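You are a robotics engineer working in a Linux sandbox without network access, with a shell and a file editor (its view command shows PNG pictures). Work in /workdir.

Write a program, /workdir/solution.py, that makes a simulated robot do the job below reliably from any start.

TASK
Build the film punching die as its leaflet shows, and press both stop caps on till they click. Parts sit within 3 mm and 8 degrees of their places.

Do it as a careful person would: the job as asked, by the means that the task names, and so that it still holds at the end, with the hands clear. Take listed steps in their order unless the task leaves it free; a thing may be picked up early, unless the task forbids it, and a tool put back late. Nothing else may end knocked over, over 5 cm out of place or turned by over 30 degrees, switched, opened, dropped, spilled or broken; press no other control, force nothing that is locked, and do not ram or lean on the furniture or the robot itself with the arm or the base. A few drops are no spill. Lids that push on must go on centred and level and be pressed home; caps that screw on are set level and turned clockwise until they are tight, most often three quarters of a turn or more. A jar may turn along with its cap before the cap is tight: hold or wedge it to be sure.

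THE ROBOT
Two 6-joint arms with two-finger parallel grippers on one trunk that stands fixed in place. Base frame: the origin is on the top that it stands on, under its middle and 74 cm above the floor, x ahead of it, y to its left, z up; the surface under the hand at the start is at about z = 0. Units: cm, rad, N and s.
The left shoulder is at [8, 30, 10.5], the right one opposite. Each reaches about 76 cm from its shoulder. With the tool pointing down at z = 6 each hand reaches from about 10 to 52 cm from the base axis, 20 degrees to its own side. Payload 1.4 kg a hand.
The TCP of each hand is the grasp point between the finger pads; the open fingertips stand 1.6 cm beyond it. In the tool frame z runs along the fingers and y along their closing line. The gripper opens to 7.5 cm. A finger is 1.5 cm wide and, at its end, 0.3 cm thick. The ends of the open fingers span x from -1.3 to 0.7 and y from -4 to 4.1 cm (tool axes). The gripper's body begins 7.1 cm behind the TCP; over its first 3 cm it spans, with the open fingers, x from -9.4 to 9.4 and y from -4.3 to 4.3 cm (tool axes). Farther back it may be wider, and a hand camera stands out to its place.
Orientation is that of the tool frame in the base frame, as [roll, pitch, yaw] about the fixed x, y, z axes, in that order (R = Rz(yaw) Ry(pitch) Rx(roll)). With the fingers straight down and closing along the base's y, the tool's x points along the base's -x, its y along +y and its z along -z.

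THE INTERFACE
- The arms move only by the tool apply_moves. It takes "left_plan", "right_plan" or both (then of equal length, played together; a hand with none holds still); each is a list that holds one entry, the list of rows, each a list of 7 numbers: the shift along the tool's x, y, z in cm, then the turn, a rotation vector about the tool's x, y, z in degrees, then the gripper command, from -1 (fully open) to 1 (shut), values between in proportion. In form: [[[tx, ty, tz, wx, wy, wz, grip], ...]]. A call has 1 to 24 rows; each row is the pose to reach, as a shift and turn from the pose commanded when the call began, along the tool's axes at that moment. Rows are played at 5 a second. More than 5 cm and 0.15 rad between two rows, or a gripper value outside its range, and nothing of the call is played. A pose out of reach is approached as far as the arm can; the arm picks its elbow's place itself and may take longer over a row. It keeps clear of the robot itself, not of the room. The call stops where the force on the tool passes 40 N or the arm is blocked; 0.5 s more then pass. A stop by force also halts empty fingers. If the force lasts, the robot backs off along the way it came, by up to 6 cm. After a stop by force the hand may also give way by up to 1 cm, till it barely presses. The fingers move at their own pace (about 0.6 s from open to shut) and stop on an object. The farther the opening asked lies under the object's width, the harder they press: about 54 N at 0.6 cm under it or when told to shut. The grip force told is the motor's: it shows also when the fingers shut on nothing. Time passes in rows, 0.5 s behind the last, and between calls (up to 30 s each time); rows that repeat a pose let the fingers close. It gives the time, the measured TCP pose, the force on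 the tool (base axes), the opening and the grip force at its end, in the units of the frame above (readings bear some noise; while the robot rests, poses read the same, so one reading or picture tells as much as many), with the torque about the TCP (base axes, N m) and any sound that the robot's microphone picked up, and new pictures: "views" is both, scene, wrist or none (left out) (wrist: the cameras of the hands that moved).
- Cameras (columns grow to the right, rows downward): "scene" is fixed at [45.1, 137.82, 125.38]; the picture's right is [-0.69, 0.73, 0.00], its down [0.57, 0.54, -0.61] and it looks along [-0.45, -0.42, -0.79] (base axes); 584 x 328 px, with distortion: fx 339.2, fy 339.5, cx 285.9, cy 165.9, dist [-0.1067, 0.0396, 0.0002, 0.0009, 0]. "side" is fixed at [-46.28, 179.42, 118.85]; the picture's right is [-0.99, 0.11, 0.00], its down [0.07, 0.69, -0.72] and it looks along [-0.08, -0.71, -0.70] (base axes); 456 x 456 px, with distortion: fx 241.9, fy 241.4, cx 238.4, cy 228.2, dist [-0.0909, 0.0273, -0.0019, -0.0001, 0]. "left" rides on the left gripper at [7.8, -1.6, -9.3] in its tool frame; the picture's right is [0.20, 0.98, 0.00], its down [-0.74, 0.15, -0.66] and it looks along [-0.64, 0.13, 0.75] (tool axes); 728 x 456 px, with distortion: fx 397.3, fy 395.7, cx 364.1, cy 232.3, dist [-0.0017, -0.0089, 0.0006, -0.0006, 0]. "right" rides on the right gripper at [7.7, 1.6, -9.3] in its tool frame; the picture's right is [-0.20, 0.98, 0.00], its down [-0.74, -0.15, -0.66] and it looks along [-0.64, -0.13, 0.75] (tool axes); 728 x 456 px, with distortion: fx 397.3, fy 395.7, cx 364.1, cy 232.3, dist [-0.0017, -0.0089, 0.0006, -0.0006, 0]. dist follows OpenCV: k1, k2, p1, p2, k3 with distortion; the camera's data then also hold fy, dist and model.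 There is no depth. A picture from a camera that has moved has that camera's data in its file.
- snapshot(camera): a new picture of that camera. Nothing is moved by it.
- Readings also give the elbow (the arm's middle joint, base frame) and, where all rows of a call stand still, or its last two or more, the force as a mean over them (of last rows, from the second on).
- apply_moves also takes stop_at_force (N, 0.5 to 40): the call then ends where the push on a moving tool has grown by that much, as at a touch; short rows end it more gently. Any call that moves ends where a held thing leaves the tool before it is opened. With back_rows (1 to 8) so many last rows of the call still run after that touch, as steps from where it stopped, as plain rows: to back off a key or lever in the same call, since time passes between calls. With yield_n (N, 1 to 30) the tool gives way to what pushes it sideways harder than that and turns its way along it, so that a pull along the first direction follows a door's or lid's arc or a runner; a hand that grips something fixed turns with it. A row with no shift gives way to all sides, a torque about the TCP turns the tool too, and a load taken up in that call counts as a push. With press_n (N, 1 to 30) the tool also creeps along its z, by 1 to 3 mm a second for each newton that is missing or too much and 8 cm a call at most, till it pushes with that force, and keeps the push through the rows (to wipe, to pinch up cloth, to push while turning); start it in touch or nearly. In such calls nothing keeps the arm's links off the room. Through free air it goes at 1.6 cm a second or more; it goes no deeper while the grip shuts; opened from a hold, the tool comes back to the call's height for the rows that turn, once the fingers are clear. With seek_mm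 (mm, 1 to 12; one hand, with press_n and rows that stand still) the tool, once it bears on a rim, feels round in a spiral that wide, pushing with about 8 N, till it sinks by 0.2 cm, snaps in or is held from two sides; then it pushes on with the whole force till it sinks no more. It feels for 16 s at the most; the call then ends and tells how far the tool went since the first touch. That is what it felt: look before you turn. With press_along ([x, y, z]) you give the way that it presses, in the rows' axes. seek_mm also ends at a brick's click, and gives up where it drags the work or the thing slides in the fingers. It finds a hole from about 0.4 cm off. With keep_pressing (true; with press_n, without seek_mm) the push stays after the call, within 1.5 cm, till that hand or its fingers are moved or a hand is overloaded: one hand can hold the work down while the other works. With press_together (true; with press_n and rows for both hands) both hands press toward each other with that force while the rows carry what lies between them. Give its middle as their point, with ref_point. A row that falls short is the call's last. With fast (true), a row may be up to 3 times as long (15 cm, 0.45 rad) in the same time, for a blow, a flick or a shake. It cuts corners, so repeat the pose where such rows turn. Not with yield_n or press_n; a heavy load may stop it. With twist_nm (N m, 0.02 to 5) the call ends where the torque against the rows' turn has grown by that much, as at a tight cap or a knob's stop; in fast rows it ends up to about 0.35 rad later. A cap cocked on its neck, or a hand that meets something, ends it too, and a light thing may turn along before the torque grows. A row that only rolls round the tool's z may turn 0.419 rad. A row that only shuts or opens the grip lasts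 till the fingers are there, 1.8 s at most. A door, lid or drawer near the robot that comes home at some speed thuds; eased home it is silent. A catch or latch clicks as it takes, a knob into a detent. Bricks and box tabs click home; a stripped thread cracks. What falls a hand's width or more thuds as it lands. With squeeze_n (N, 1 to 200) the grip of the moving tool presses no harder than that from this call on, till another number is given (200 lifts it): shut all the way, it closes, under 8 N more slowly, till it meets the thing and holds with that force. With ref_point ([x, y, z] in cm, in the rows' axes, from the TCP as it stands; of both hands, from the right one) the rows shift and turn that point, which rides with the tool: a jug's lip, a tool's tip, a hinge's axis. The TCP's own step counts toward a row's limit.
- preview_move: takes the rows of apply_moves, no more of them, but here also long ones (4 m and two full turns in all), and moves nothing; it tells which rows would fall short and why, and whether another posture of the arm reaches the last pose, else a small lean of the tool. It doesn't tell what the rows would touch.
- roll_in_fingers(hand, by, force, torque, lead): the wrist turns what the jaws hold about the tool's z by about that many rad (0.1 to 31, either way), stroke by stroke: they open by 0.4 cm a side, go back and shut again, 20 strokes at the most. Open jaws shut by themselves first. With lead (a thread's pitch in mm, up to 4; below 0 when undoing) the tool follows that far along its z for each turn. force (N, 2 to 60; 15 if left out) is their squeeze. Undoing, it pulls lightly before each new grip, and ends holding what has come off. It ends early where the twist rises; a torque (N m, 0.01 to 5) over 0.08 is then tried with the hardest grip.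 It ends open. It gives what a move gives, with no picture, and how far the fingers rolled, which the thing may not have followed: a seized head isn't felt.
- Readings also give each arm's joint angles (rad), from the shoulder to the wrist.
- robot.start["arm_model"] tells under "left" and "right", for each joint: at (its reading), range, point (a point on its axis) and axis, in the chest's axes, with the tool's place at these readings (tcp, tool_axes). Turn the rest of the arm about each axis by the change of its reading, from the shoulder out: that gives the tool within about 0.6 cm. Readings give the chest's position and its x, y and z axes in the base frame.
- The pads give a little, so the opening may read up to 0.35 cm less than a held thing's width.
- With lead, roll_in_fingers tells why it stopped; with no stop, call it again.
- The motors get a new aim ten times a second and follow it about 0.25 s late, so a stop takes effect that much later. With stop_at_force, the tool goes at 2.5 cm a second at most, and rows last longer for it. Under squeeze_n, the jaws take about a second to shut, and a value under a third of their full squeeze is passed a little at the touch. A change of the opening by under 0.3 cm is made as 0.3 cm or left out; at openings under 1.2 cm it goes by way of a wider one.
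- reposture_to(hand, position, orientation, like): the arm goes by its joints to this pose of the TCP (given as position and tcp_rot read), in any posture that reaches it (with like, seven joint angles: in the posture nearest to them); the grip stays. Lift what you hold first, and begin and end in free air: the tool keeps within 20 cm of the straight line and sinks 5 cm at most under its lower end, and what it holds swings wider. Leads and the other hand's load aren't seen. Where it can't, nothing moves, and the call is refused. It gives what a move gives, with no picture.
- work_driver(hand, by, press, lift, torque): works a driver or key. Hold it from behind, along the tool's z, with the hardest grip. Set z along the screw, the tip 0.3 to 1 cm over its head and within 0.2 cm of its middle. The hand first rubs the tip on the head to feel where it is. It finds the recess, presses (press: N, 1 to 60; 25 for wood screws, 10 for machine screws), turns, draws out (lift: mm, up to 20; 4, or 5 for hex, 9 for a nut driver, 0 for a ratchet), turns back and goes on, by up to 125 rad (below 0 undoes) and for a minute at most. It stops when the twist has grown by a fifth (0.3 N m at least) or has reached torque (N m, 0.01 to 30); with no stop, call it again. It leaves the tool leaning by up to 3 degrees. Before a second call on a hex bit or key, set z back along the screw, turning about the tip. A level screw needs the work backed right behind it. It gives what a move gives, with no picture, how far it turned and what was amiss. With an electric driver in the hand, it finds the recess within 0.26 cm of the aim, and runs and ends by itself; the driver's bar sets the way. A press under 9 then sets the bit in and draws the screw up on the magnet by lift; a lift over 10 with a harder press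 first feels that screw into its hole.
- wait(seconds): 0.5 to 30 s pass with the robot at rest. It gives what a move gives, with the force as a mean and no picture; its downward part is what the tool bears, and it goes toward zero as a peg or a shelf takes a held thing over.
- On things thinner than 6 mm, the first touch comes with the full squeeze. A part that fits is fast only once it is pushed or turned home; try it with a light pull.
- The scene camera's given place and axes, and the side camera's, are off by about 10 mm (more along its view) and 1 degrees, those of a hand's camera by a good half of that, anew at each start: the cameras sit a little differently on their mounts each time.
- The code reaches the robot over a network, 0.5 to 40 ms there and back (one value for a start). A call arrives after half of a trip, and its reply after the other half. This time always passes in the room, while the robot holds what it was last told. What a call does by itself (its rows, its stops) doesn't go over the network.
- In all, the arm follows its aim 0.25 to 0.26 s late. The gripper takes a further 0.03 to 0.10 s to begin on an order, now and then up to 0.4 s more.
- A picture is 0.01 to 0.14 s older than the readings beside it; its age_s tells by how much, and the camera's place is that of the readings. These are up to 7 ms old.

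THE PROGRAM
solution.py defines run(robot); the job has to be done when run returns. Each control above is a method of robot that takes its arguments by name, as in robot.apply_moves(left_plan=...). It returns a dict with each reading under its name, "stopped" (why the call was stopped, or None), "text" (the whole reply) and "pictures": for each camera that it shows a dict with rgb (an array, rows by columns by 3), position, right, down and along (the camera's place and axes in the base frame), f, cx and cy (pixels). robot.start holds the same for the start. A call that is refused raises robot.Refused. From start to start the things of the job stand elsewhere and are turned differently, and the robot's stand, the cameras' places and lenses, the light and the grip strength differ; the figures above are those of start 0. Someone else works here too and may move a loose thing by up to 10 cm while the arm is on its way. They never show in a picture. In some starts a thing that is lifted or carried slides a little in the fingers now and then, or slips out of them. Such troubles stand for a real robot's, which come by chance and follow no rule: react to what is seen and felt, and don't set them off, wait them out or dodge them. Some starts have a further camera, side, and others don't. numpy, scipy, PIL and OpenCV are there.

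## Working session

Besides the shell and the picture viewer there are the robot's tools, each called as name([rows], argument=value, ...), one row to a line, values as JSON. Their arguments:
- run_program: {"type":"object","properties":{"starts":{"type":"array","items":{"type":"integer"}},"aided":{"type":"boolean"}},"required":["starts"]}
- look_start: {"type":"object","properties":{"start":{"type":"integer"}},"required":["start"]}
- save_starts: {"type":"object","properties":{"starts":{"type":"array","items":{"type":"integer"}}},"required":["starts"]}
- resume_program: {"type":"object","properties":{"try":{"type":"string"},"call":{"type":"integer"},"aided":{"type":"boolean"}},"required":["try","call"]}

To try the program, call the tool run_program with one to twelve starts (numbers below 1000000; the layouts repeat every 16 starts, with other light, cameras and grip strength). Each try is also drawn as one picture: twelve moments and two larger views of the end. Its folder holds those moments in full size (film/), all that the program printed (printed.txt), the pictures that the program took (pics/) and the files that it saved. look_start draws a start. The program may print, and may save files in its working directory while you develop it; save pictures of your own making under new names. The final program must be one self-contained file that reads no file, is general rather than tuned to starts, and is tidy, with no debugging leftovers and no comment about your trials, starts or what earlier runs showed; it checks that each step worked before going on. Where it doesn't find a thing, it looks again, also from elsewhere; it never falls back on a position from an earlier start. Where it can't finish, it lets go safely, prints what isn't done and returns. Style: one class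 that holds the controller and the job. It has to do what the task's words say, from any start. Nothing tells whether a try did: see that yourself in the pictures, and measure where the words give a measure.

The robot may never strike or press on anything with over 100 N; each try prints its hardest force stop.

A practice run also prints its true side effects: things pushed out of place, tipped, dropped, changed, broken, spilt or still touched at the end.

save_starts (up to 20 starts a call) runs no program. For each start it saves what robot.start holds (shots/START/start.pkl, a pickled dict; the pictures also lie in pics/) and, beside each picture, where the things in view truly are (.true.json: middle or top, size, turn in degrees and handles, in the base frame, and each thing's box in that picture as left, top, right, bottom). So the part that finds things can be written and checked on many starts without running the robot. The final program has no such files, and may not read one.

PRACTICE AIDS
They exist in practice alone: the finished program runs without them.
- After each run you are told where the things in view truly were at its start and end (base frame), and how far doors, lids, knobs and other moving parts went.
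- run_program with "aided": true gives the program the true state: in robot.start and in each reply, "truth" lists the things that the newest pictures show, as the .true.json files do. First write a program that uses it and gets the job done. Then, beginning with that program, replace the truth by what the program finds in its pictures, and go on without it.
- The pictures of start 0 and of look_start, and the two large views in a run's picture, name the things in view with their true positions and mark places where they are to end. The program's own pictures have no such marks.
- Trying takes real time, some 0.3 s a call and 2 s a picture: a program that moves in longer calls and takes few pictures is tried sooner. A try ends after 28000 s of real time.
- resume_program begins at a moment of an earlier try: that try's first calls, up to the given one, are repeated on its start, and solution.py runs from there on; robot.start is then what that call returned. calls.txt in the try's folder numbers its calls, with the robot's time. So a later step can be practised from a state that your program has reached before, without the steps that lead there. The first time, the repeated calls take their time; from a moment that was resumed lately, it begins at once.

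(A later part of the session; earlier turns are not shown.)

```bash
cd /workdir; cat src/g_job.py
```

```text
    # ------------------------------------------------------------ following the parts by sight

    def learn(self, arm):
        """A picture that also improves the calibration."""
        view = self.look(arm)
        self.measure_marks(view, 1.7)
        self.recalibrate()
        self.settle_view(view)
        return view

    def sharpen(self, view, thing, spread):
        """Fits a standing thing, or what it stands on, anew to a picture. False if it is not there.
        A small part does not show how far away it is, so it keeps its height; a hidden one keeps its place."""
        seen = thing.on or thing
        group = [t for t in self.things if t is seen or t.on is seen]
        movers = [t for t in group if t is seen or t.name in MARKS]
        large = seen.name in MARKS
        tilt = 0.04 * spread if large else 0.002
        turn = spread / (2 + norm(seen.kind.outline).max()) if seen.kind.turns else 1e-4
        spreads = np.array([spread, spread, spread if large or spread > 0.1 else 0.02, tilt, tilt, turn])
        best = None
        for x, y in spread * np.vstack([(0, 0), circle(0, 0, 1.2, 6), circle(0, 0, 2.4, 10)]):
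            start = shift(x, y)
            found = fit([self.sight(view, [(t.kind.shape, start @ t.pose) for t in movers], movers)], start @ seen.pose, spreads)
            if best is None and not large and found.count < 22:
                return True
            found.share *= min(1, found.count / 50) if large and spread >= 0.3 else 1
            if best is None or found.share > best.share + 0.06:
                best, move = found, found.move @ start
            if best.share > GOOD_FIT or spread < 0.3:
                break
        if best.share < FAIR_FIT - 0.1 * bool(seen.kind.then):
            return False
        height = seen.pose[2, 3]
        for member in group:
            member.pose = move @ member.pose
        if not large:
            self.slide_to(view, seen, height)
        return True

    @staticmethod
    def slide_to(view, thing, height):
        """Shifts a thing along the line of sight to a height."""
        ray = carry(thing.pose, UP * thing.kind.top) - view.camera[:3, 3]
        thing.pose = shift(*ray * (height - thing.pose[2, 3]) / ray[2]) @ thing.pose

    def see_hold(self, view):
        """Fits the held part to a picture, also where it has slid in the fingers. A small part does not
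        show how far away it is, so it is only shifted across the line of sight; nor does a block show its lean."""
        arm = self.arms[view.hand]
        shape, pads = arm.held.kind.shape, UP * (TOUCH - 0.8)
        ray = pads - arm.mount[:3, 3]
        along = view.tool @ frame((0, np.arctan2(ray[0], ray[2]), 0), pads)
        sights = [self.sight(view, [(shape, view.tool @ arm.taken)], [arm.held])]
        depth = 0.7 if arm.held.name in MARKS else 0.002
        best = near = fit(sights, along, np.array([0.06, 0.05, 0.06 * depth, 0.002, 0.002, 0.002]))
        for slide, swing in ((0.3, 0.03), (0.6, 0.08)):
            if best.share < 0.85:
                found = fit(sights, along, np.array([slide, 0.05, slide * depth, 0.002, 0.002 if arm.held.name in BLOCKS else swing, 0.002]))
                best = found if found.share > best.share + 0.1 + abs(found.x[4]) else best
        if best.share > FAIR_FIT:
            arm.hold = inv(view.tool) @ best.move @ view.tool @ arm.taken
            arm.taken = arm.taken if best is near else arm.hold
            view.riders[1] = (shape, arm.hold)

    def offset(self, view, goal, spread=0.1):
        """How far a picture shows the held part from a goal on the base."""
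        self.see_hold(view)
        if not self.sharpen(view, self.base, spread):
            self.sharpen(view, self.base, 0.5)
        return twist(inv(self.base.pose @ goal) @ view.tool @ self.arms[view.hand].hold)[:3]

    def hover(self, place, height, thing=None):
        """Brings a hand to a height over a place; over a thing, shut and upright, with room to go on down
        to it. Gives its arm, if one gets there."""
        rise, slack, lean = (height - 0.2, -HOVERS.widths[0] / 2, 0) if thing else (0.2, 0.7, 1)
        looks = [self.rate(arm, thing, HOVERS, shift(*place + (height - rise) * UP), rise, slack, place + 0.5 * UP, HOVERS.leans <= lean, 5)
                 for arm in self.arms.values()]
        plan = self.best_pair(list(zip(looks, looks)))
        if plan:
            plan.arm.grip = grip_for(plan.pick.openings[plan.grasp])
            self.come_down(plan.arm, plan.pick.tools[plan.grasp], rise)
        return plan and plan.arm

    def identify(self, name, place):
        """Looks from close by whether a small part is at a place, and which way up. It might also be
        another part that somebody has stood there. True if it is the one sought."""
        arm, offers = self.hover(place, OVER_PARTS), [(0.68, None, None)]
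        if arm:
            view = self.learn(arm)
            self.go_up(arm)
            for rest, kind in KINDS.items():
                if kind.part == name or not kind.then and rest not in MARKS:
                    yaws = np.arange(0, 2 * np.pi / kind.turns, np.pi / 6) if kind.turns else [0]
                    spread, favour = (0.5, 0.5, 0.1, 0.003, 0.003, 0.25 if kind.turns else 1e-3), 0.1 * (kind.part == name) + 0.04 * (rest == name)
                    fits = [self.fit_thing(view, rest, shift(*place) @ flat(x, y, yaw), spread) for yaw in yaws for x, y in [(0, 0), *circle(0, 0, 0.9, 5)]]
                    offers += [(found.share * min(1, found.count / 50) + favour, rest, found.pose) for found in fits
                               if self.clearance(np.array([(*found.pose[:2, 3], place[2] + 0.5)]), None) > 0.2]
        _, rest, pose = max(offers, key=lambda offer: offer[0])
        if not rest or KINDS[rest].part != name:
            self.blanks.append(place[:2])
            return False
        self.add_thing(rest, flat(*pose[:2, 3], yaw_of(pose), place[2]))
        return True

    def height_over_seat(self, view, thing):
        """How far over its seat a picture shows a part that has been let go; None if it is not in its guide."""
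        thing.state, thing.on, thing.mark = "placed", None, None
        self.sharpen(view, self.base, 0.2)
        tilt = 0.02 if thing.name in MARKS else 0.003
        fits = {z: self.fit_thing(view, thing.name, self.base.pose @ thing.seat @ shift(z=z), (0.03, 0.03, 0.3, tilt, tilt, 0.01), [thing]) for z in (0, 0.7)}
        z = max(fits, key=lambda z: fits[z].share - z / 15)
        if fits[z].share < FAIR_FIT and not self.clicked:
            thing.state = "loose" if thing.name in MARKS and self.sharpen(view, thing, 0.6) else "lost"
            return None
        thing.state, thing.on, thing.pose = "seated", self.base, self.base.pose @ thing.seat
        return z + fits[z].x[2]

    # ------------------------------------------------------------ picking up and setting down

    def pick(self, thing, plan):
        arm, grasps = plan.arm, GRASPS[thing.name]
        grasp, width = grasps.poses[plan.grasp], grasps.widths[plan.grasp]

        def tips_at(height):
            return thing.pose @ shift(z=height - grasps.height) @ grasp

        def follow(view, spread):
            if not any(self.sharpen(view, thing, wide) for wide in sorted({spread, 0.6})):
                thing.state = "lost"
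                raise Setback(f"the {thing.name} is not where it was seen")
            return view

        arm.grip = grip_for(width + 1.6)
        self.come_down(arm, plan.pick.tools[plan.grasp], plan.pick.rises[plan.grasp])
        follow(self.learn(arm), 0.6)
        self.settle(arm, tips_at(thing.kind.tall + 0.5), 0.15, 2)
        view = follow(self.look(arm), 0.2)
        if plan.pick.feels[plan.grasp]:
            self.settle(arm, tips_at(1.0), 0.15, 2)
            touched = self.press(arm, tips_at(0), 9)
            error = self.tool(arm)[2, 3] - tips_at(0)[2, 3]
            if touched and error > 1.5:
                raise Setback(f"the fingers do not get down beside the {thing.name}")
            self.slide_to(view, thing, thing.pose[2, 3] + error * touched)
            self.lift(arm, grasps.height)
        self.settle(arm, tips_at(grasps.height))
        follow(self.look(arm), 0.1)
        off = twist(inv(self.tool(arm)) @ thing.pose @ grasp)
        self.open_to(arm, 0, squeeze_n=grasps.squeeze)
        if not -0.45 < arm.opening - width < 0.15:
            self.open_to(arm, width + 1.6)
            thing.state = "lost"
            raise Setback(f"the fingers did not get hold of the {thing.name}")
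        # The pads square a part up and centre it; only its place and pitch between them stay as they were.
        arm.hold = arm.taken = frame((0, off[4], 0), (off[0], 0, off[2])) @ inv(grasp)
        arm.held, arm.grasp, arm.width = thing, plan.grasp, arm.opening
        thing.state, thing.on = "held", None
        self.lift(arm, plan.pick.rises[plan.grasp])
        self.go_up(arm)

    def let_go(self, arm, slack):
        thing, arm.held = arm.held, None
        thing.state, thing.pose = "lost", self.tool(arm) @ arm.hold
        self.open_to(arm, GRASPS[thing.name].widths[arm.grasp] + 2 * slack)
        return thing

    @staticmethod
    def regard(plan):
        """Regards the held part as lying in the fingers by the grasp that it is to be laid down with, which is alike."""
        arm, poses = plan.arm, GRASPS[plan.arm.held.name].poses
        turn = poses[arm.grasp] @ inv(poses[plan.regrasp])
        arm.hold, arm.taken, arm.grasp = arm.hold @ turn, arm.taken @ turn, plan.regrasp

    def set_down(self, plan):
        """Sets the held part on the bench, at the planned spot. A slim one would topple if it were let go under strain."""
        arm, goal, then = plan.arm, plan.place.spot, plan.place.then
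        self.regard(plan)
        self.come_down(arm, goal @ inv(arm.hold), OVER_PARTS)
        self.see_hold(self.learn(arm))
        tool = goal @ inv(arm.hold)
        self.settle(arm, shift(z=2.0) @ tool, 0.15, 2)
        self.press(arm, tool, 8, 1.4)
        self.settle(arm, frame(tool[:3, :3], self.tool(arm)[:3, 3] + 0.1 * UP))
        thing = self.let_go(arm, 0.7)
        pose = thing.pose @ thing.kind.own @ inv(KINDS[then].own)
        thing.pose = flat(*pose[:2, 3], yaw_of(pose))
        self.go_up(arm, OVER_PARTS - 0.15)
        if then == thing.name:
            thing.state, thing.mark, thing.set_down = "loose", Bag(pose=thing.pose), True
        else:
            self.identify(thing.kind.part, thing.pose[:3, 3])

    # ------------------------------------------------------------ seating

    def enter(self, arm, goal, rise):
        """Brings the held part into its guide. Each time that it lands on the rim tells something about
        the error of the pictures, most of which lies along the line of sight; the next try allows for it."""
        def tool_at(error, height):
            return self.base.pose @ goal @ shift(*error + UP * height) @ inv(arm.hold)

        name, ray = arm.held.name, unit(carry(inv(arm.hold), arm.mount[:3, 3]))
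        causes = np.vstack([0.04 * np.eye(3), 0.09 * ray, 0.05 * unit(ray * (1, 1, 0))])
        errors = (self.random.standard_normal((900, 5)) * self.random.choice((1, 1, 3), (900, 5))) @ causes
        errors = np.vstack([errors, -errors]) * {"die plate": 0.5, "guide plate": 0.5, "top plate": 1.5}.get(name, 1)
        weights, alike = np.ones(len(errors)), caught(errors[:, None] - errors)
        for tap in range(TAPS):
            error = np.average(errors, 0, weights * alike[(alike @ weights).argmax()])
            for height in (0.6, 0.3, 0.3):
                self.settle(arm, tool_at(error, rise + height), 0.05)
                off = self.offset(self.look(arm), goal) - error
                if norm(off[:2]) < 0.08 and off[2] < rise + 0.45:
                    break
            self.press(arm, tool_at(error, rise - 0.1), 10)
            off = self.offset(self.look(arm), goal)
            if 0.1 < rise - (off - error)[2] < 0.6:
                self.press(arm, shift(z=-0.6) @ self.tool(arm), GRASPS[name].push + min(3 * tap, 12) * (name in TIGHT))
                off = self.offset(self.look(arm), goal)
            if rise - (off - error)[2] > 0.6:
                if norm((off - error)[:2]) < 0.6:
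                    return off[2]
                self.lift(arm, rise - off[2])
            below = rise - (off - errors)[:, 2]
            weights *= (1 - 0.8 * caught(off - errors)) * (0.03 + np.exp(-0.5 * np.square((below - 0.04) / 0.09)))
            self.lift(arm, 0.4)
        raise Setback(f"the {name} does not go in")

    def tamp(self, thing, rise):
        """Has a second look at a part that may not be home, and presses it down with the shut fingertips.
        Gives the heights over its seat that the pictures show."""
        def top():
            return carry(self.base.pose @ thing.seat, UP * thing.kind.tall)

        forces = (25, MOST_FORCE, MOST_FORCE) if thing.name in TIGHT else () if thing.name == "spring" else (12, 20)
        clear = np.clip(rise + 0.8, 2.5, 4)
        arm = self.hover(top(), clear, thing if forces else None)
        if not arm:
            return []
        heights = [self.height_over_seat(self.learn(arm), thing)]
        for force in forces:
            if thing.state != "seated" or len(heights) > 1 and self.is_home(thing, heights[-1]):
                break
            tool = frame(self.tool(arm)[:3, :3], top()) @ shift(z=-TOUCH)
            self.settle(arm, shift(z=max(heights[-1], 0) + 0.7) @ tool)
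            self.press(arm, tool, force)
            self.lift(arm, clear)
            heights.append(self.height_over_seat(self.learn(arm), thing))
        self.go_up(arm, 1.0)
        return heights

    def push_home(self, arm, goal, rise):
        """Takes the held part into its guide and down it, harder each time while a tight one is not home. True once it is."""
        thing, push = arm.held, GRASPS[arm.held.name].push
        if self.enter(arm, goal, rise) > 1.5:
            self.move(arm, self.base.pose @ goal @ shift(z=0.7) @ inv(arm.hold), 0.4, stop_at_force=15)
        for force in (push, 30, MOST_FORCE) if thing.name in TIGHT else (push,):
            self.press(arm, self.base.pose @ goal @ inv(arm.hold), force)
            off = self.offset(self.look(arm), goal)
            if self.is_home(thing, off[2]):
                break
        if not self.clicked and (norm(off[:2]) > 0.7 or off[2] > min(rise - 0.4, 1.0)):
            self.lift(arm, max(rise - off[2], 0) + 0.5)
            raise Setback(f"the {thing.name} is not in its guide")
        return self.is_home(thing, off[2])

    def is_home(self, thing, height):
        """The springs and the top plate settle by their weight, and the caps only click once they have."""
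        return self.clicked if thing.name == "cap" else height < (0.7 if thing.name in ("spring", "top plate") else 0.25)

    def seat(self, plan, seat, rise):
        """Puts the held part on its seat, and sees (for a cap: hears) that it is home."""
        arm, thing = plan.arm, plan.arm.held
        self.regard(plan)
        self.come_down(arm, self.base.pose @ seat @ inv(arm.hold), rise + 1.2)
        # The top plate hides so much of the base that the calibration is the better guide.
        self.offset(self.learn(arm), seat, 0.15 if thing.name == "top plate" else 0.3)
        thing.seat, self.clicked, pushed = seat, False, False
        try:
            pushed = self.push_home(arm, seat, rise)
            self.let_go(arm, 0.35)
        except Setback:
            if arm.held:
                raise
            # A part that slips out here may well have fallen into its guide.
            self.open_to(arm, GRASPS[thing.name].widths[arm.grasp] + 0.7)
        self.lift(arm, max(thing.kind.top + 0.6 - GRASPS[thing.name].height, 1.5))
        heights = [self.height_over_seat(self.look(arm), thing)]
        self.go_up(arm, rise)
        if thing.state == "lost" or thing.state == "seated" and not (pushed and self.is_home(thing, heights[0])):
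            heights += self.tamp(thing, rise)
        if thing.state != "seated":
            raise Setback(f"the {thing.name} is not on its seat")
        return self.is_home(thing, min(height for height in heights if height is not None) - 0.2)

    # ------------------------------------------------------------ the job

    def take_stock(self):
        for veer in (0, 0.25, 0.12):
            views = self.survey(veer)
            if self.named("base") and self.named("rack"):
                break
        else:
            raise Setback("the die's base or the dowel rack is nowhere to be seen")
        self.base, self.rack = self.named("base")[0], self.named("rack")[0]
        for x, y in RACK_DOWELS:
            self.add_thing("dowel", self.rack.pose @ shift(x, y)).on = self.rack
        self.find_parts(views)
        self.map_clutter(views)

    def search(self, name, effort):
        """Looks for a part: first from the stations that best see where it last was, then from all, at times shifted."""
        stations = [(arm, station) for arm in self.arms.values() for station in arm.stations]
        lost = self.named(name, "lost")
        if lost and not effort:
            points = np.c_[np.vstack([circle(*lost[-1].pose[:2, 3], radius) for radius in (3, 8)]), np.ones(32)]

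            def worth(pair):
                arm, station = pair
                tool = true_tool(arm, overhead(*station))
                seen = in_sight(arm.view, tool @ arm.mount, points, [(hand_shape(7.5), tool)])
                return (seen / norm(points - (tool @ arm.mount)[:3, 3]) ** 2).sum()

            best = sorted(map(worth, stations))[-4]
            stations = [pair for pair in stations if worth(pair) >= best]
        views = []
        for arm in self.arms.values():
            headings = [heading for _, heading in arm.stations]
            views += self.sweep(arm, [(side, min(max(heading + VEERS[effort], min(headings)), max(headings)))
                                      for owner, (side, heading) in stations if owner is arm], False)
        if name not in MARKS and any(self.identify(name, place) for place in self.find_changes(views)[:3]):
            return
        self.find_parts(views, 0.04 * effort)
        # A dowel that was lost at its hole in the rack, and shows nowhere else, is still in there.
        for thing, (x, y) in product(lost if name == "dowel" and effort else (), RACK_DOWELS):
            hole = self.rack.pose @ shift(x, y)
            if self.missing(name) and norm(hole[:2, 3] - thing.pose[:2, 3]) < 0.8:
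                self.add_thing(name, hole).on = self.rack

    def put_aside(self, arm):
        """Stands the held part on a free spot, to be taken anew."""
        thing = arm.held
        pick = Bag(arm=arm, costs=np.where(np.arange(len(GRASPS[thing.name].poses)) == arm.grasp, 0, np.inf), tried={arm.grasp})
        plan = self.best_pair([(pick, self.rate_spot(arm, thing, spot)) for spot in self.free_spots(thing)])
        if not plan:
            raise Setback(f"there is no room to set the {thing.name} down")
        self.set_down(plan)

    def free_hand(self, arm):
        self.go_up(arm, 3.0)
        if arm.held:
            self.put_aside(arm)

    def install(self, name, seat, rise):
        """Does one step of the leaflet. True once the part is seen on its seat."""
        searches, self.whim, self.blanks, self.clicked = 0, 0.0, [], False
        for _ in range(ROUNDS):
            thing = None
            try:
                for arm in self.arms.values():
                    self.free_hand(arm)
                while not self.named(name, "loose") and searches < len(VEERS):
                    searches += 1
                    self.search(name, searches - 1)
                if not self.named(name, "loose"):
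                    print(f"The {name} is nowhere to be seen.")
                    break
                place = self.base.pose @ seat
                thing = min(self.named(name, "loose"), key=lambda t: norm(t.pose[:2, 3] - place[:2, 3]))
                plan = self.plan(thing, place, rise)
                if not plan:
                    raise Setback(f"no grasp reaches the {thing.name}")
                self.pick(thing, plan)
                searches, thing = 0, None
                if plan.place.spot is None:
                    return self.seat(plan, seat, rise)
                self.set_down(plan)
            except Setback as setback:
                print(f"Trying again: {setback}.")
                self.whim = min(self.whim + 0.5, 3)
                if thing:
                    thing.troubles += 1
                    thing.state = "lost" if thing.state == "loose" and thing.troubles > 1 else thing.state
                    self.blanks += [thing.pose[:2, 3]] * (thing.state == "lost")
        return False

    def build(self):
        todo = list(STEPS)
        try:
            self.take_stock()
            while todo and self.install(*todo[0]):
                todo.pop(0)
        except (Setback, self.robot.Refused) as trouble:
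            print(f"Giving up: {trouble}.")
        for arm in self.arms.values():
            try:
                self.free_hand(arm)
                self.play(arm, self.swing(arm, arm.aim, HOME))
            except (Setback, self.robot.Refused) as trouble:
                print(f"The {arm.hand} arm stays where it is: {trouble}.")
        print("Not done: " + ", ".join(name for name, _, _ in todo) if todo else "The die is built and both caps have clicked.")


def run(robot):
    DieBuilder(robot).build()
```

```bash
cd /workdir; cat src/a_head.py src/d_grasps.py src/e_control.py
```

```text
"""Builds the film punching die: dowels, die plate, guide plate, punches, springs, top plate, caps.

All measuring is done with the hand cameras, by fitting the edges of part models to the pictures.
The same fits calibrate the arms, whose readings are some degrees off. Units: cm, rad, N.
"""
import re
from itertools import product
from types import SimpleNamespace as Bag

import cv2
import numpy as np
from numpy.linalg import inv
from scipy.optimize import least_squares
from scipy.spatial import ConvexHull
from scipy.spatial.transform import Rotation

HANDS = ("left", "right")
UP = np.array([0.0, 0.0, 1.0])
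DEG = np.pi / 180


# ---------------------------------------------------------------- frames

def frame(turn=(0, 0, 0), place=(0, 0, 0)):
    """A 4 x 4 pose from a rotation vector or matrix and a position."""
    pose = np.eye(4)
    turn = np.asarray(turn, float)
    pose[:3, :3] = turn if turn.ndim == 2 else cv2.Rodrigues(turn)[0]
    pose[:3, 3] = place
    return pose


def flat(x, y, yaw=0.0, z=0.0):
    return frame((0, 0, yaw), (x, y, z))


def shift(x=0.0, y=0.0, z=0.0):
    return frame(place=(x, y, z))


def carry(pose, points):
    return np.asarray(points) @ pose[:3, :3].T + pose[:3, 3]


def turn_of(matrix):
    return Rotation.from_matrix(matrix.reshape(-1, 3, 3)).as_rotvec().reshape(matrix.shape[:-1])


def twist(pose):
    """Position and rotation vector of one pose or of many."""
    return np.concatenate([pose[..., :3, 3], turn_of(pose[..., :3, :3])], -1)


def untwist(x):
    return frame(x[3:], x[:3])


def yaw_of(pose):
    return np.arctan2(pose[1, 0], pose[0, 0])


def norm(v):
    return np.linalg.norm(v, axis=-1)


def unit(v):
    return v / (norm(v)[..., None] + 1e-12)


# ---------------------------------------------------------------- grasps and seats

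DOWN = frame((0, np.pi, 0))
OVER_PARTS = 4.7
# How far the hand leans about its closing line, the camera's side down. A fallen part is taken with the
# other side as far down as it goes, and set down a quarter turn further.
PITCHES = (0.0, 0.17, -0.17, 0.35, -0.35, 0.55, -0.55, -0.7)
RIGHTING_PITCH = -0.62


def grasps_of(name, height, squeeze=200, push=0, middle=0.0):
    """All ways to take a part from above, with the fingertips at a height over its foot. A lying one is
    taken by its ends only where it has come to rest against something."""
    kind = KINDS[name]
    size = np.ptp(kind.outline, axis=0)
    long, lying = size[0] > 7, kind.then == kind.part
    yaws = np.arange(0, 360, 180 if long or lying else 90 if kind.turns else 15) * DEG
    pitches, ahead = (PITCHES[:5] + (RIGHTING_PITCH,), -0.45) if kind.then else (PITCHES, 0.6)
    ways = list(product(yaws, pitches, (0, -2.5, 2.5) if long else (0,)))
    yaw, pitch, slide = np.array(ways + list(product((np.pi / 2, -np.pi / 2), PITCHES[:3], (0, 0.45))) * lying).T
    endwise = np.abs(np.sin(yaw)) > 0.9
    poses = np.array([flat(x, 0, y, height + 0.75 * abs(np.sin(p))) @ shift(s + ahead * np.tan(p)) @ frame((0, -p, 0)) @ DOWN @ shift(z=-TOUCH)
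                      for x, y, p, s in zip(middle * ~endwise, yaw, pitch, slide)])
    apart = (yaw[:, None] - yaw) * kind.turns / (2 * np.pi)
    alike = (pitch[:, None] == pitch) & (slide[:, None] == slide) & (np.abs(apart - np.rint(apart)) < 1e-6)
    costs = np.abs(pitch) * (3 + 3 * (pitch > 0) * (not long)) + 2.5 * (pitch < RIGHTING_PITCH) + 0.4 * np.abs(slide) + 4 * lying * endwise
    return Bag(poses=poses, widths=np.where(endwise, *size), costs=costs, alike=alike, leans=np.abs(pitch),
               righting=(yaw == 0) & (pitch == RIGHTING_PITCH), height=height, squeeze=squeeze, push=push)


def righted(kind):
    """The pose of a fallen part that has been turned a quarter back. A low one is left leaning, to keep the camera off the bench."""
    lean = 10 * DEG if KINDS[kind.then].tall < 3.1 else 0
    pose = KINDS[kind.then].own @ inv(kind.own) @ frame((0, lean, 0))
    return shift(z=-carry(pose, kind.shape.corners)[:, 2].min()) @ pose


# For each part: the height of the fingertips over its foot, the squeeze, the push that takes it home, and where along x it is taken.
GRASPS = {name: grasps_of(name, *how) for name, *how in (
    ("dowel", RACK_TOP + 0.25, 200, 20), ("die plate", 0.15, 200, 12), ("guide plate", 0.15, 200, 12),
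    ("pilot punch", SHANK + 0.35, 200, 12), ("square punch", SHANK + 0.35, 200, 12), ("window punch", SHANK + 0.35, 200, 12),
    ("spring", 1.8, 20, 10), ("top plate", 0.15, 200, 10), ("cap", 0.3, 40, 20),
    ("lying dowel", 0.1), ("lying spring", 0.4, 20), ("lying cap", 0.35, 40, 0, -0.5),
    ("lying pilot punch", 0.15, 200, 0, 0.45), ("lying square punch", 0.15, 200, 0, 0.45),
    ("lying window punch", 0.6, 200, 0, 0.45), ("edgewise window punch", 0.6, 200, 0, 0.45),
    ("upturned cap", 0.3, 40), ("upturned pilot punch", 0.3), ("upturned square punch", 0.3), ("upturned window punch", 0.3))}
HOVERS = grasps_of("spring", 0)
PLATE_SEAT = flat(0, 0, -np.pi / 2)
# The leaflet's steps: the part, its seat in the base's frame, and how far over the seat it meets its guide.
STEPS = (
    ("dowel", flat(0, DOWEL_Y, 0, 0.8), 1.4),
    ("dowel", flat(0, -DOWEL_Y, 0, 0.8), 1.4),
    ("die plate", PLATE_SEAT @ shift(z=BASE_TOP), 2.6),
    ("guide plate", PLATE_SEAT @ shift(z=BASE_TOP + 1.0), 1.6),
    ("pilot punch", PLATE_SEAT @ shift(*PILOT_AT, 4.0 - SHANK), SHANK),
    ("square punch", PLATE_SEAT @ shift(*SQUARE_AT, 4.0 - SHANK), SHANK),
    ("window punch", PLATE_SEAT @ shift(*WINDOW_AT, 4.0 - SHANK), SHANK),
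    ("spring", flat(0, PILLAR_Y, 0, BASE_TOP), PILLAR_TOP - BASE_TOP),
    ("spring", flat(0, -PILLAR_Y, 0, BASE_TOP), PILLAR_TOP - BASE_TOP),
    ("top plate", PLATE_SEAT @ shift(z=6.0), PILLAR_TOP - 6.0),
    ("cap", flat(0, PILLAR_Y, 0, 7.3), PILLAR_TOP - 7.3),
    ("cap", flat(0, -PILLAR_Y, 0, 7.3), PILLAR_TOP - 7.3),
)
PARTS = [name for name, _, _ in STEPS]


# ---------------------------------------------------------------- the controller and the job

HOME = np.array([0.0, -0.3, 1.62, 1.44, 1.57, 0.0])
TRAVEL = np.array([-0.1, 1.7, 1.44, 1.57])
# Views from above: the side that the camera looks to, and the arm's heading (inward is positive).
SWEEP = ((1, -0.2), (1, 0.4), (1, 0.85), (-1, 1.15), (-1, 0.6), (-1, 0.0))
OUTER_SWEEP = ((-1, -0.6), (-1, -1.2), (1, -1.5), (1, -0.85))
# How far each search for a part shifts the stations' headings.
VEERS = (0, 0, 0.25, -0.25, 0)
MARKS = ("base", "rack", "die plate", "guide plate", "top plate")
TIGHT = ("dowel", "cap")
GOOD_FIT, FAIR_FIT = 0.75, 0.55
ROUNDS, TAPS = 18, 14
REGRASP_COST = 4.0
MOST_FORCE = 39


def overhead(side, heading):
    return HOME + (heading, 0, 0, 0, -0.43 * side, 1.9 * side)


def grip_for(opening):
    return float(np.clip(1 - opening / 3.75, -1, 1))


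def caught(off):
    """About how likely a guide's lead-in is to catch a part that comes down so far off its middle."""
    return np.exp(-0.5 * np.square(norm(off[..., :2]) / 0.1))


def nearest_alike(name, pose, to):
    """Of the poses in which a thing looks the same, the one turned most like another."""
    turned = yaw_of(inv(pose) @ to)
    step = 2 * np.pi / KINDS[name].turns if KINDS[name].turns else 1e-9
    return pose @ flat(0, 0, np.rint(turned / step) * step)


class Setback(Exception):
    """Something went amiss that a new attempt may mend."""


class DieBuilder:
    def __init__(self, robot):
        self.robot = robot
        self.arms = {hand: new_arm(robot.start, hand) for hand in HANDS}
        self.things, self.sightings, self.blanks, self.clicked, self.base = [], [], [], False, None
        self.random, self.whim = np.random.default_rng(0), 0.0
        self.read(robot.start)
        for hand, arm in self.arms.items():
            arm.hand, arm.aim, arm.grip, arm.held, arm.bench, arm.stations = hand, arm.joints, -1.0, None, None, {}
            arm.is_down = False
            arm.view = new_view(robot.start["pictures"][hand])
            arm.mount = inv(forward(arm, arm.joints)[0]) @ arm.view.given

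    # ------------------------------------------------------------ moving

    def read(self, reply):
        self.reply = reply
        for sound in re.findall(r"snap|click|pop", " ".join(re.findall(r"heard.*", reply.get("text", "")))):
            self.clicked = sound != "pop"
        for hand, arm in self.arms.items():
            if hand + "_position" in reply:
                pose = frame(Rotation.from_euler("xyz", reply[hand + "_tcp_rot"]).as_matrix(), reply[hand + "_position"])
                arm.joints = inverse(arm, pose, np.array(reply[hand + "_joint angles"])[JOINTS], arm.low - 0.1, arm.high + 0.1)[0]
                arm.opening, arm.force = reply[hand + "_gripper_width"], np.array(reply[hand + "_ft_force"])

    @staticmethod
    def rows(arm, path, grip):
        steps = twist(inv(forward(arm, arm.aim)[0]) @ forward(arm, np.array(path))[0])
        for before, turn in zip(steps[:, 3:], steps[1:, 3:]):
            turn -= 2 * np.pi * unit(turn) * (norm(turn - before) > np.pi)
        return {arm.hand + "_plan": [[[*map(float, step[:3]), *map(float, step[3:] / DEG), grip] for step in steps]]}

    def play(self, arm, path, **options):
        """Plays a list of joint angles, one a row. True if the arm was not stopped on the way."""
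        for first in range(0, len(path), 24):
            part = path[first:first + 24]
            self.read(self.robot.apply_moves(**self.rows(arm, part, arm.grip), views="none", **options))
            stopped = self.reply["stopped"] or "out of reach" in self.reply["text"]
            arm.aim = arm.joints if stopped else part[-1]
            if arm.held and arm.opening < arm.width - 0.4:
                thing, arm.held = arm.held, None
                thing.state, thing.pose = "lost", self.tool(arm) @ arm.hold
                raise Setback(f"the {thing.kind.part} slipped out of the fingers")
            if stopped:
                return False
        return True

    @staticmethod
    def swing(arm, start, end, pace=1.0):
        """Rows that turn the joints evenly from start to end, easing in and out."""
        poses = forward(arm, np.linspace(start, end, 21))[0]
        steps = twist(inv(poses[:-1]) @ poses[1:])
        count = int(20 * 1.3 * max(norm(steps[:, :3]).max() / 4.8, norm(steps[:, 3:]).max() / 0.145) / pace) + 1
        speed = np.minimum(1, np.minimum(np.arange(count) + 1, count - np.arange(count)) / (1 + min(3, count // 4)))
        return [start + (end - start) * part for part in np.cumsum(speed) / speed.sum()]

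    @staticmethod
    def line(arm, start, end, step=1.5):
        """Rows that take the tool straight from start to end."""
        first, last = forward(arm, np.array([start, end]))[0]
        whole = twist(inv(first) @ last)
        parts = np.linspace(0, 1, int(max(norm(whole[:3]) / step, norm(whole[3:]) / 0.08)) + 2)[1:]
        poses = np.array([first @ untwist(whole * part) for part in parts])
        return list(inverse(arm, poses, start + np.outer(parts, end - start), arm.low - 0.1, arm.high + 0.1)[0])

    def open_to(self, arm, opening, **options):
        arm.grip = grip_for(opening)
        self.play(arm, [arm.aim] * 4, **options)

    def tool(self, arm):
        return true_tool(arm, arm.joints)

    def move(self, arm, tool, step=1.0, **options):
        """Moves straight to a tool pose, allowing for how far the arm now rests from its aim."""
        aim = np.clip(arm.aim + joints_for(arm, tool, arm.joints)[0] - arm.joints, arm.low + 0.005, arm.high - 0.005)
        return self.play(arm, self.line(arm, arm.aim, aim, step) + [aim], **options)

    def settle(self, arm, tool, within=0.08, tries=3):
        """Moves warily to a tool pose and corrects till the readings agree with it. Friction may pass
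        for a touch, so a hand that stays far off gets two firmer tries."""
        for k in range(tries + 2):
            self.move(arm, tool, 0.5, stop_at_force=15 if k < tries else 22)
            off = twist(inv(self.tool(arm)) @ tool)
            if norm(off[:3]) < within and norm(off[3:]) < within / 8 or k >= tries - 1 and norm(off[:3]) < 0.9:
                return
        raise Setback("the hand does not get to its place")

    def press(self, arm, tool, force, slack=0.35):
        """Pushes down to a tool pose with a force. The joints' friction may pass for a touch, so it pushes again till the
        hand gets no further, and somewhat harder while the hand is more than the slack too high. True if it met something."""
        most = min(force + 10, MOST_FORCE)
        for _ in range(6):
            before, deep = self.tool(arm)[2, 3], shift(z=-1 - force / 4) @ tool
            if self.move(arm, deep, max(0.2, (before - deep[2, 3]) / 21), stop_at_force=force) or self.clicked:
                break
            if before - self.tool(arm)[2, 3] < 0.12:
                if self.tool(arm)[2, 3] < tool[2, 3] + slack or force >= most:
                    break
                force = min(force + 5, most)
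        met = "force" in (self.reply["stopped"] or "")
        self.relax(arm)
        return met

    def relax(self, arm):
        """Takes off the pressure that is left where the aim lies far beyond the hand."""
        if norm(np.subtract(*forward(arm, np.array([arm.aim, arm.joints]))[0][:, :3, 3])) > 1.5:
            self.play(arm, self.line(arm, arm.aim, arm.joints))

    def lift(self, arm, rise):
        """Rises straight up."""
        tool = shift(z=rise) @ self.tool(arm)
        aim = np.clip(joints_for(arm, shift(z=0.4) @ tool, arm.joints)[0], arm.low + 0.005, arm.high - 0.005)
        path = self.line(arm, arm.aim, arm.joints) + self.line(arm, arm.joints, aim, 0.6) + [aim]
        if self.play(arm, path) and self.tool(arm)[2, 3] < tool[2, 3] - 0.2:
            self.move(arm, tool, 0.6)

    def make_way(self, arm):
        for other in self.arms.values():
            if other is not arm and abs(other.aim[0]) > 0.05:
                self.play(other, self.swing(other, other.aim, HOME))

    def come_down(self, arm, tool, rise):
        """From the travel posture to a rise over a tool pose."""
        self.make_way(arm)
        travel, overhead, near, _ = self.way_down(arm, tool, rise)
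        arm.is_down = True
        if not self.play(arm, self.swing(arm, arm.aim, travel) + self.swing(arm, travel, overhead, 0.7) + self.swing(arm, overhead, near, 0.4) + [near]):
            raise Setback("the arm was stopped on its way")
        self.move(arm, shift(z=rise) @ tool)

    def go_up(self, arm, rise=0.0):
        """Straight up by a rise, and on to the travel posture."""
        if arm.is_down:
            travel, overhead, _, _ = self.way_down(arm, self.tool(arm), rise)
            if rise and self.tool(arm)[2, 3] < 14:
                self.lift(arm, rise)
            arm.is_down = not self.play(arm, self.swing(arm, arm.aim, overhead, 0.4) + self.swing(arm, overhead, travel, 0.7))

    # ------------------------------------------------------------ looking

    def look(self, arm):
        """A picture of the resting hand's camera, with the place that the calibration gives it."""
        view = new_view(self.robot.snapshot(camera=arm.hand)["pictures"][arm.hand])
        view.hand, view.joints, view.opening, view.labels = arm.hand, arm.joints, arm.opening, None
        view.riders = [(hand_shape(arm.opening + 0.6 * bool(arm.held)), np.eye(4))] + ([(arm.held.kind.shape, arm.hold)] if arm.held else [])
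        self.settle_view(view)
        return view

    def settle_view(self, view):
        view.tool = true_tool(self.arms[view.hand], view.joints)
        view.camera = view.tool @ self.arms[view.hand].mount

    def labelled(self, view):
        if view.labels is None:
            arm = self.arms[view.hand]
            view.labels = colour_labels(view, arm.bench, [(shape, inv(arm.mount) @ pose) for shape, pose in view.riders])
        return view, view.camera

    def sight(self, view, movers, without=()):
        """What fit takes: these shapes in a view, with the hand and the other things in front of them."""
        riders = view.riders[:1] if any(t.state == "held" for t in without) else view.riders
        blockers = [(shape, view.tool @ pose) for shape, pose in riders]
        blockers += [(t.kind.shape, t.pose) for t in self.things if t.state not in ("held", "lost") and all(t is not other for other in without)
                     and min(norm(t.pose[:2, 3] - pose[:2, 3]) for _, pose in movers) < 22]
        return view, view.camera, movers, blockers

    def fit_thing(self, view, name, pose, spread, without=()):
        found = fit([self.sight(view, [(KINDS[name].shape, pose)], without)], pose, np.array(spread))
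        found.pose = found.move @ pose
        return found

    def named(self, name, state=None):
        return [t for t in self.things if t.kind.part == name and state in (None, t.state)]

    def add_thing(self, name, pose, state="loose"):
        self.things.append(Bag(name=name, kind=KINDS[name], pose=pose, state=state, mark=Bag(pose=pose), on=None, set_down=False, troubles=0))
        return self.things[-1]

    def note_sighting(self, view, thing, found):
        self.sightings.append(new_sighting(self.arms[view.hand], view, view.camera, thing.mark, found.pose, found.info))

    def recalibrate(self):
        """Fits the arms and marks anew; what sits on the base or the rack goes along with it."""
        calibrate(self.arms, self.sightings)
        for thing in self.things:
            if thing.name in MARKS and thing.state in ("fixed", "loose") and thing.mark:
                for rider in self.things:
                    if rider.on is thing:
                        rider.pose = thing.mark.pose @ inv(thing.pose) @ rider.pose
                thing.pose = thing.mark.pose

    # ------------------------------------------------------------ the survey

    def sweep(self, arm, stations, first=True):
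        """Pictures from above. The first ones are kept, and show the fingers open and shut in turn."""
        views = []
        for k, station in enumerate(stations):
            self.make_way(arm)
            arm.grip, goal = -1.0 if first and k % 2 == 0 else 1.0, overhead(*station)
            if self.play(arm, self.swing(arm, arm.aim, goal) + [goal] * 2):
                views.append(self.look(arm))
                views[-1].older = arm.stations.get(station)
                if first:
                    arm.stations[station] = views[-1]
        return views

    def find_mount(self, arm, views):
        """Finds where the camera sits on the hand from the outline of the fingers, open and shut."""
        mount = inv(forward(arm, views[0].joints)[0]) @ views[0].given
        sights = []
        for group in ([v for v in views if v.opening > 5], [v for v in views if v.opening < 5]):
            mean = Bag(lens=group[0].lens, rgb=np.mean([v.rgb for v in group], 0))
            sights.append((mean, mount, [(finger_outline(np.mean([v.opening for v in group])), np.eye(4))], []))
        best = max((fit(sights, mount, np.array([0.7] * 3 + [0.6 * DEG] * 3), seed) for seed in range(3)), key=lambda found: found.share)
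        arm.mount, arm.bench = inv(best.move) @ mount, bench_colour(views)

    def spot_marks(self, views, names=MARKS):
        """Seeks large things in each view by itself. A plate that was dropped may lie aslant on something."""
        spotted = []
        for view in views:
            self.settle_view(view)
            grid = new_grid((0, view.camera[1, 3] - 36), (60, view.camera[1, 3] + 36), 0.4)
            for name in names:
                kind = KINDS[name]
                chart = colour_map([self.labelled(view)], kind.colour, grid, kind.top, 0.55)
                fits = [self.fit_thing(view, name, flat(x, y, yaw + flip), (0.5, 0.5, 1.2, 0.06, 0.06, 0.04), self.things)
                        for _, x, y, yaw in find_outline(chart, grid, kind.outline, kind.turns, 2, 1.05) for flip in (0, np.pi)[:3 - kind.turns]]
                found = max(fits, key=lambda f: f.share * (f.count > 90), default=None)
                if found and found.share > GOOD_FIT + 0.03 and found.count > 90:
                    spotted.append(Bag(view=view, name=name, share=found.share, pose=found.pose))
        for spot in sorted(spotted, key=lambda spot: -spot.share):
            present = [t for t in self.things if t.state != "lost"]
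            thing = next((t for t in present if t.name == spot.name), None)
            pose = nearest_alike(spot.name, spot.pose, thing.pose if thing else np.eye(4))
            if any(t is not thing and t.state == "loose" and norm(t.pose[:2, 3] - pose[:2, 3]) < 2.5 for t in present):
                continue
            thing = thing or self.add_thing(spot.name, flat(*pose[:2, 3], yaw_of(pose)), "fixed" if spot.name in MARKS[:2] else "loose")
            if self.base and (pose[2, 3] > 0.8 or pose[2, 2] < np.cos(5 * DEG)):
                thing.pose, thing.mark = pose, None
            elif thing.mark:
                self.note_sighting(spot.view, thing, self.fit_thing(spot.view, spot.name, pose, (0.05, 0.05, 0.1, 0.005, 0.005, 0.005), self.things))

    def measure_marks(self, view, slack=1.0):
        """Notes where a view shows the large things whose places are known."""
        for thing in self.things:
            if thing.name in MARKS and thing.state in ("fixed", "loose") and thing.mark and norm(thing.pose[:2, 3] - view.camera[:2, 3]) < 45:
                found = self.fit_thing(view, thing.name, thing.pose, slack * np.array([0.3, 0.3, 0.3, 0.012, 0.012, 0.012]), [thing])
                if found.share > GOOD_FIT and found.count > 70:
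                    self.note_sighting(view, thing, found)

    def bench_beyond(self, arm, station, views):
        """Whether the views show bench under and beyond the place of the hand at a station."""
        place = forward(arm, overhead(*station))[0][:2, 3]
        place = place + 7 * unit(place - arm.points[0, :2])
        return colour_map([self.labelled(v) for v in views], "bench", new_grid(place - 6, place + 6, 0.5), 0).mean() > 0

    def survey(self, veer):
        """Looks over the bench with both hands and calibrates them on what they see."""
        views = {}
        for arm in self.arms.values():
            self.play(arm, self.swing(arm, arm.aim, HOME))
        for hand, arm in self.arms.items():
            views[hand] = self.sweep(arm, [(side, min(heading + veer, 1.15)) for side, heading in SWEEP])
            if arm.bench is None:
                self.find_mount(arm, views[hand])
            self.spot_marks(views[hand])
        for hand, arm in self.arms.items():
            if any(np.sign(arm.points[0, 1]) * base.pose[1, 3] > 15 for base in self.named("base")):
                for station in OUTER_SWEEP:
                    if not self.bench_beyond(arm, station, views[hand]):
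                        break
                    views[hand] += self.sweep(arm, [station])
                self.spot_marks(views[hand][len(SWEEP):])
        views = sum(views.values(), [])
        if self.sightings:
            self.recalibrate()
            self.sightings = []
            for view in views:
                self.settle_view(view)
                self.measure_marks(view, 1.5)
            self.recalibrate()
        for view in views:
            self.settle_view(view)
        return views

    # ------------------------------------------------------------ finding the parts

    def candidates(self, name, views):
        """Places where the views show such a part standing free on the bench: (merit, pose)."""
        kind, sights, spotted, out = KINDS[name], [self.labelled(view) for view in views], [], []
        for view, camera in sights:
            grid = new_grid((0, camera[1, 3] - 33), (62, camera[1, 3] + 33), 0.15)
            chart = colour_map([(view, camera)], kind.colour, grid, kind.top)
            spotted += [Bag(view=view, score=score, pose=flat(*place)) for score, *place in find_outline(chart, grid, kind.outline, kind.turns, 6)]
        while spotted:
            best = max(spotted, key=lambda spot: spot.score)
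            near = [norm(spot.pose[:2, 3] - best.pose[:2, 3]) < 1.5 for spot in spotted]
            group, spotted = ([spot for spot, close in zip(spotted, near) if close == side] for side in (True, False))
            top = carry(best.pose, [(0, 0, kind.top)])
            watchers = sum(in_sight(view, camera, top, self.sight(view, [(kind.shape, best.pose)])[3])[0]
                           and abs(top[0, 1] - camera[1, 3]) < 31 for view, camera in sights)
            support = sum(spot.score for spot in group) / max(watchers, len(group))
            grid = new_grid(top[0, :2] - 14, top[0, :2] + 14, 0.4)
            around = carry(best.pose, np.c_[kind.outline + 1.5 * unit(kind.outline), np.zeros(len(kind.outline))])[None, :, :2]
            if support < 0.6 or sample(colour_map(sights, "bench", grid, 0.5), (around - grid.low) / grid.cell).mean() < -0.3:
                continue
            fits = [self.fit_thing(spot.view, name, spot.pose, (0.2, 0.2, 0.3, 0.004, 0.004, 0.08 if kind.turns else 1e-3)) for spot in group]
            weights = [1e-6 + found.count * found.share ** 4 for found in fits]
            place = np.average([found.pose[:2, 3] for found in fits], 0, weights)
            share = np.average([found.share for found in fits], weights=[1 + found.count for found in fits])
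            out.append((support / 2 + share, flat(*place, yaw_of(fits[np.argmax(weights)].pose))))
        return out
```

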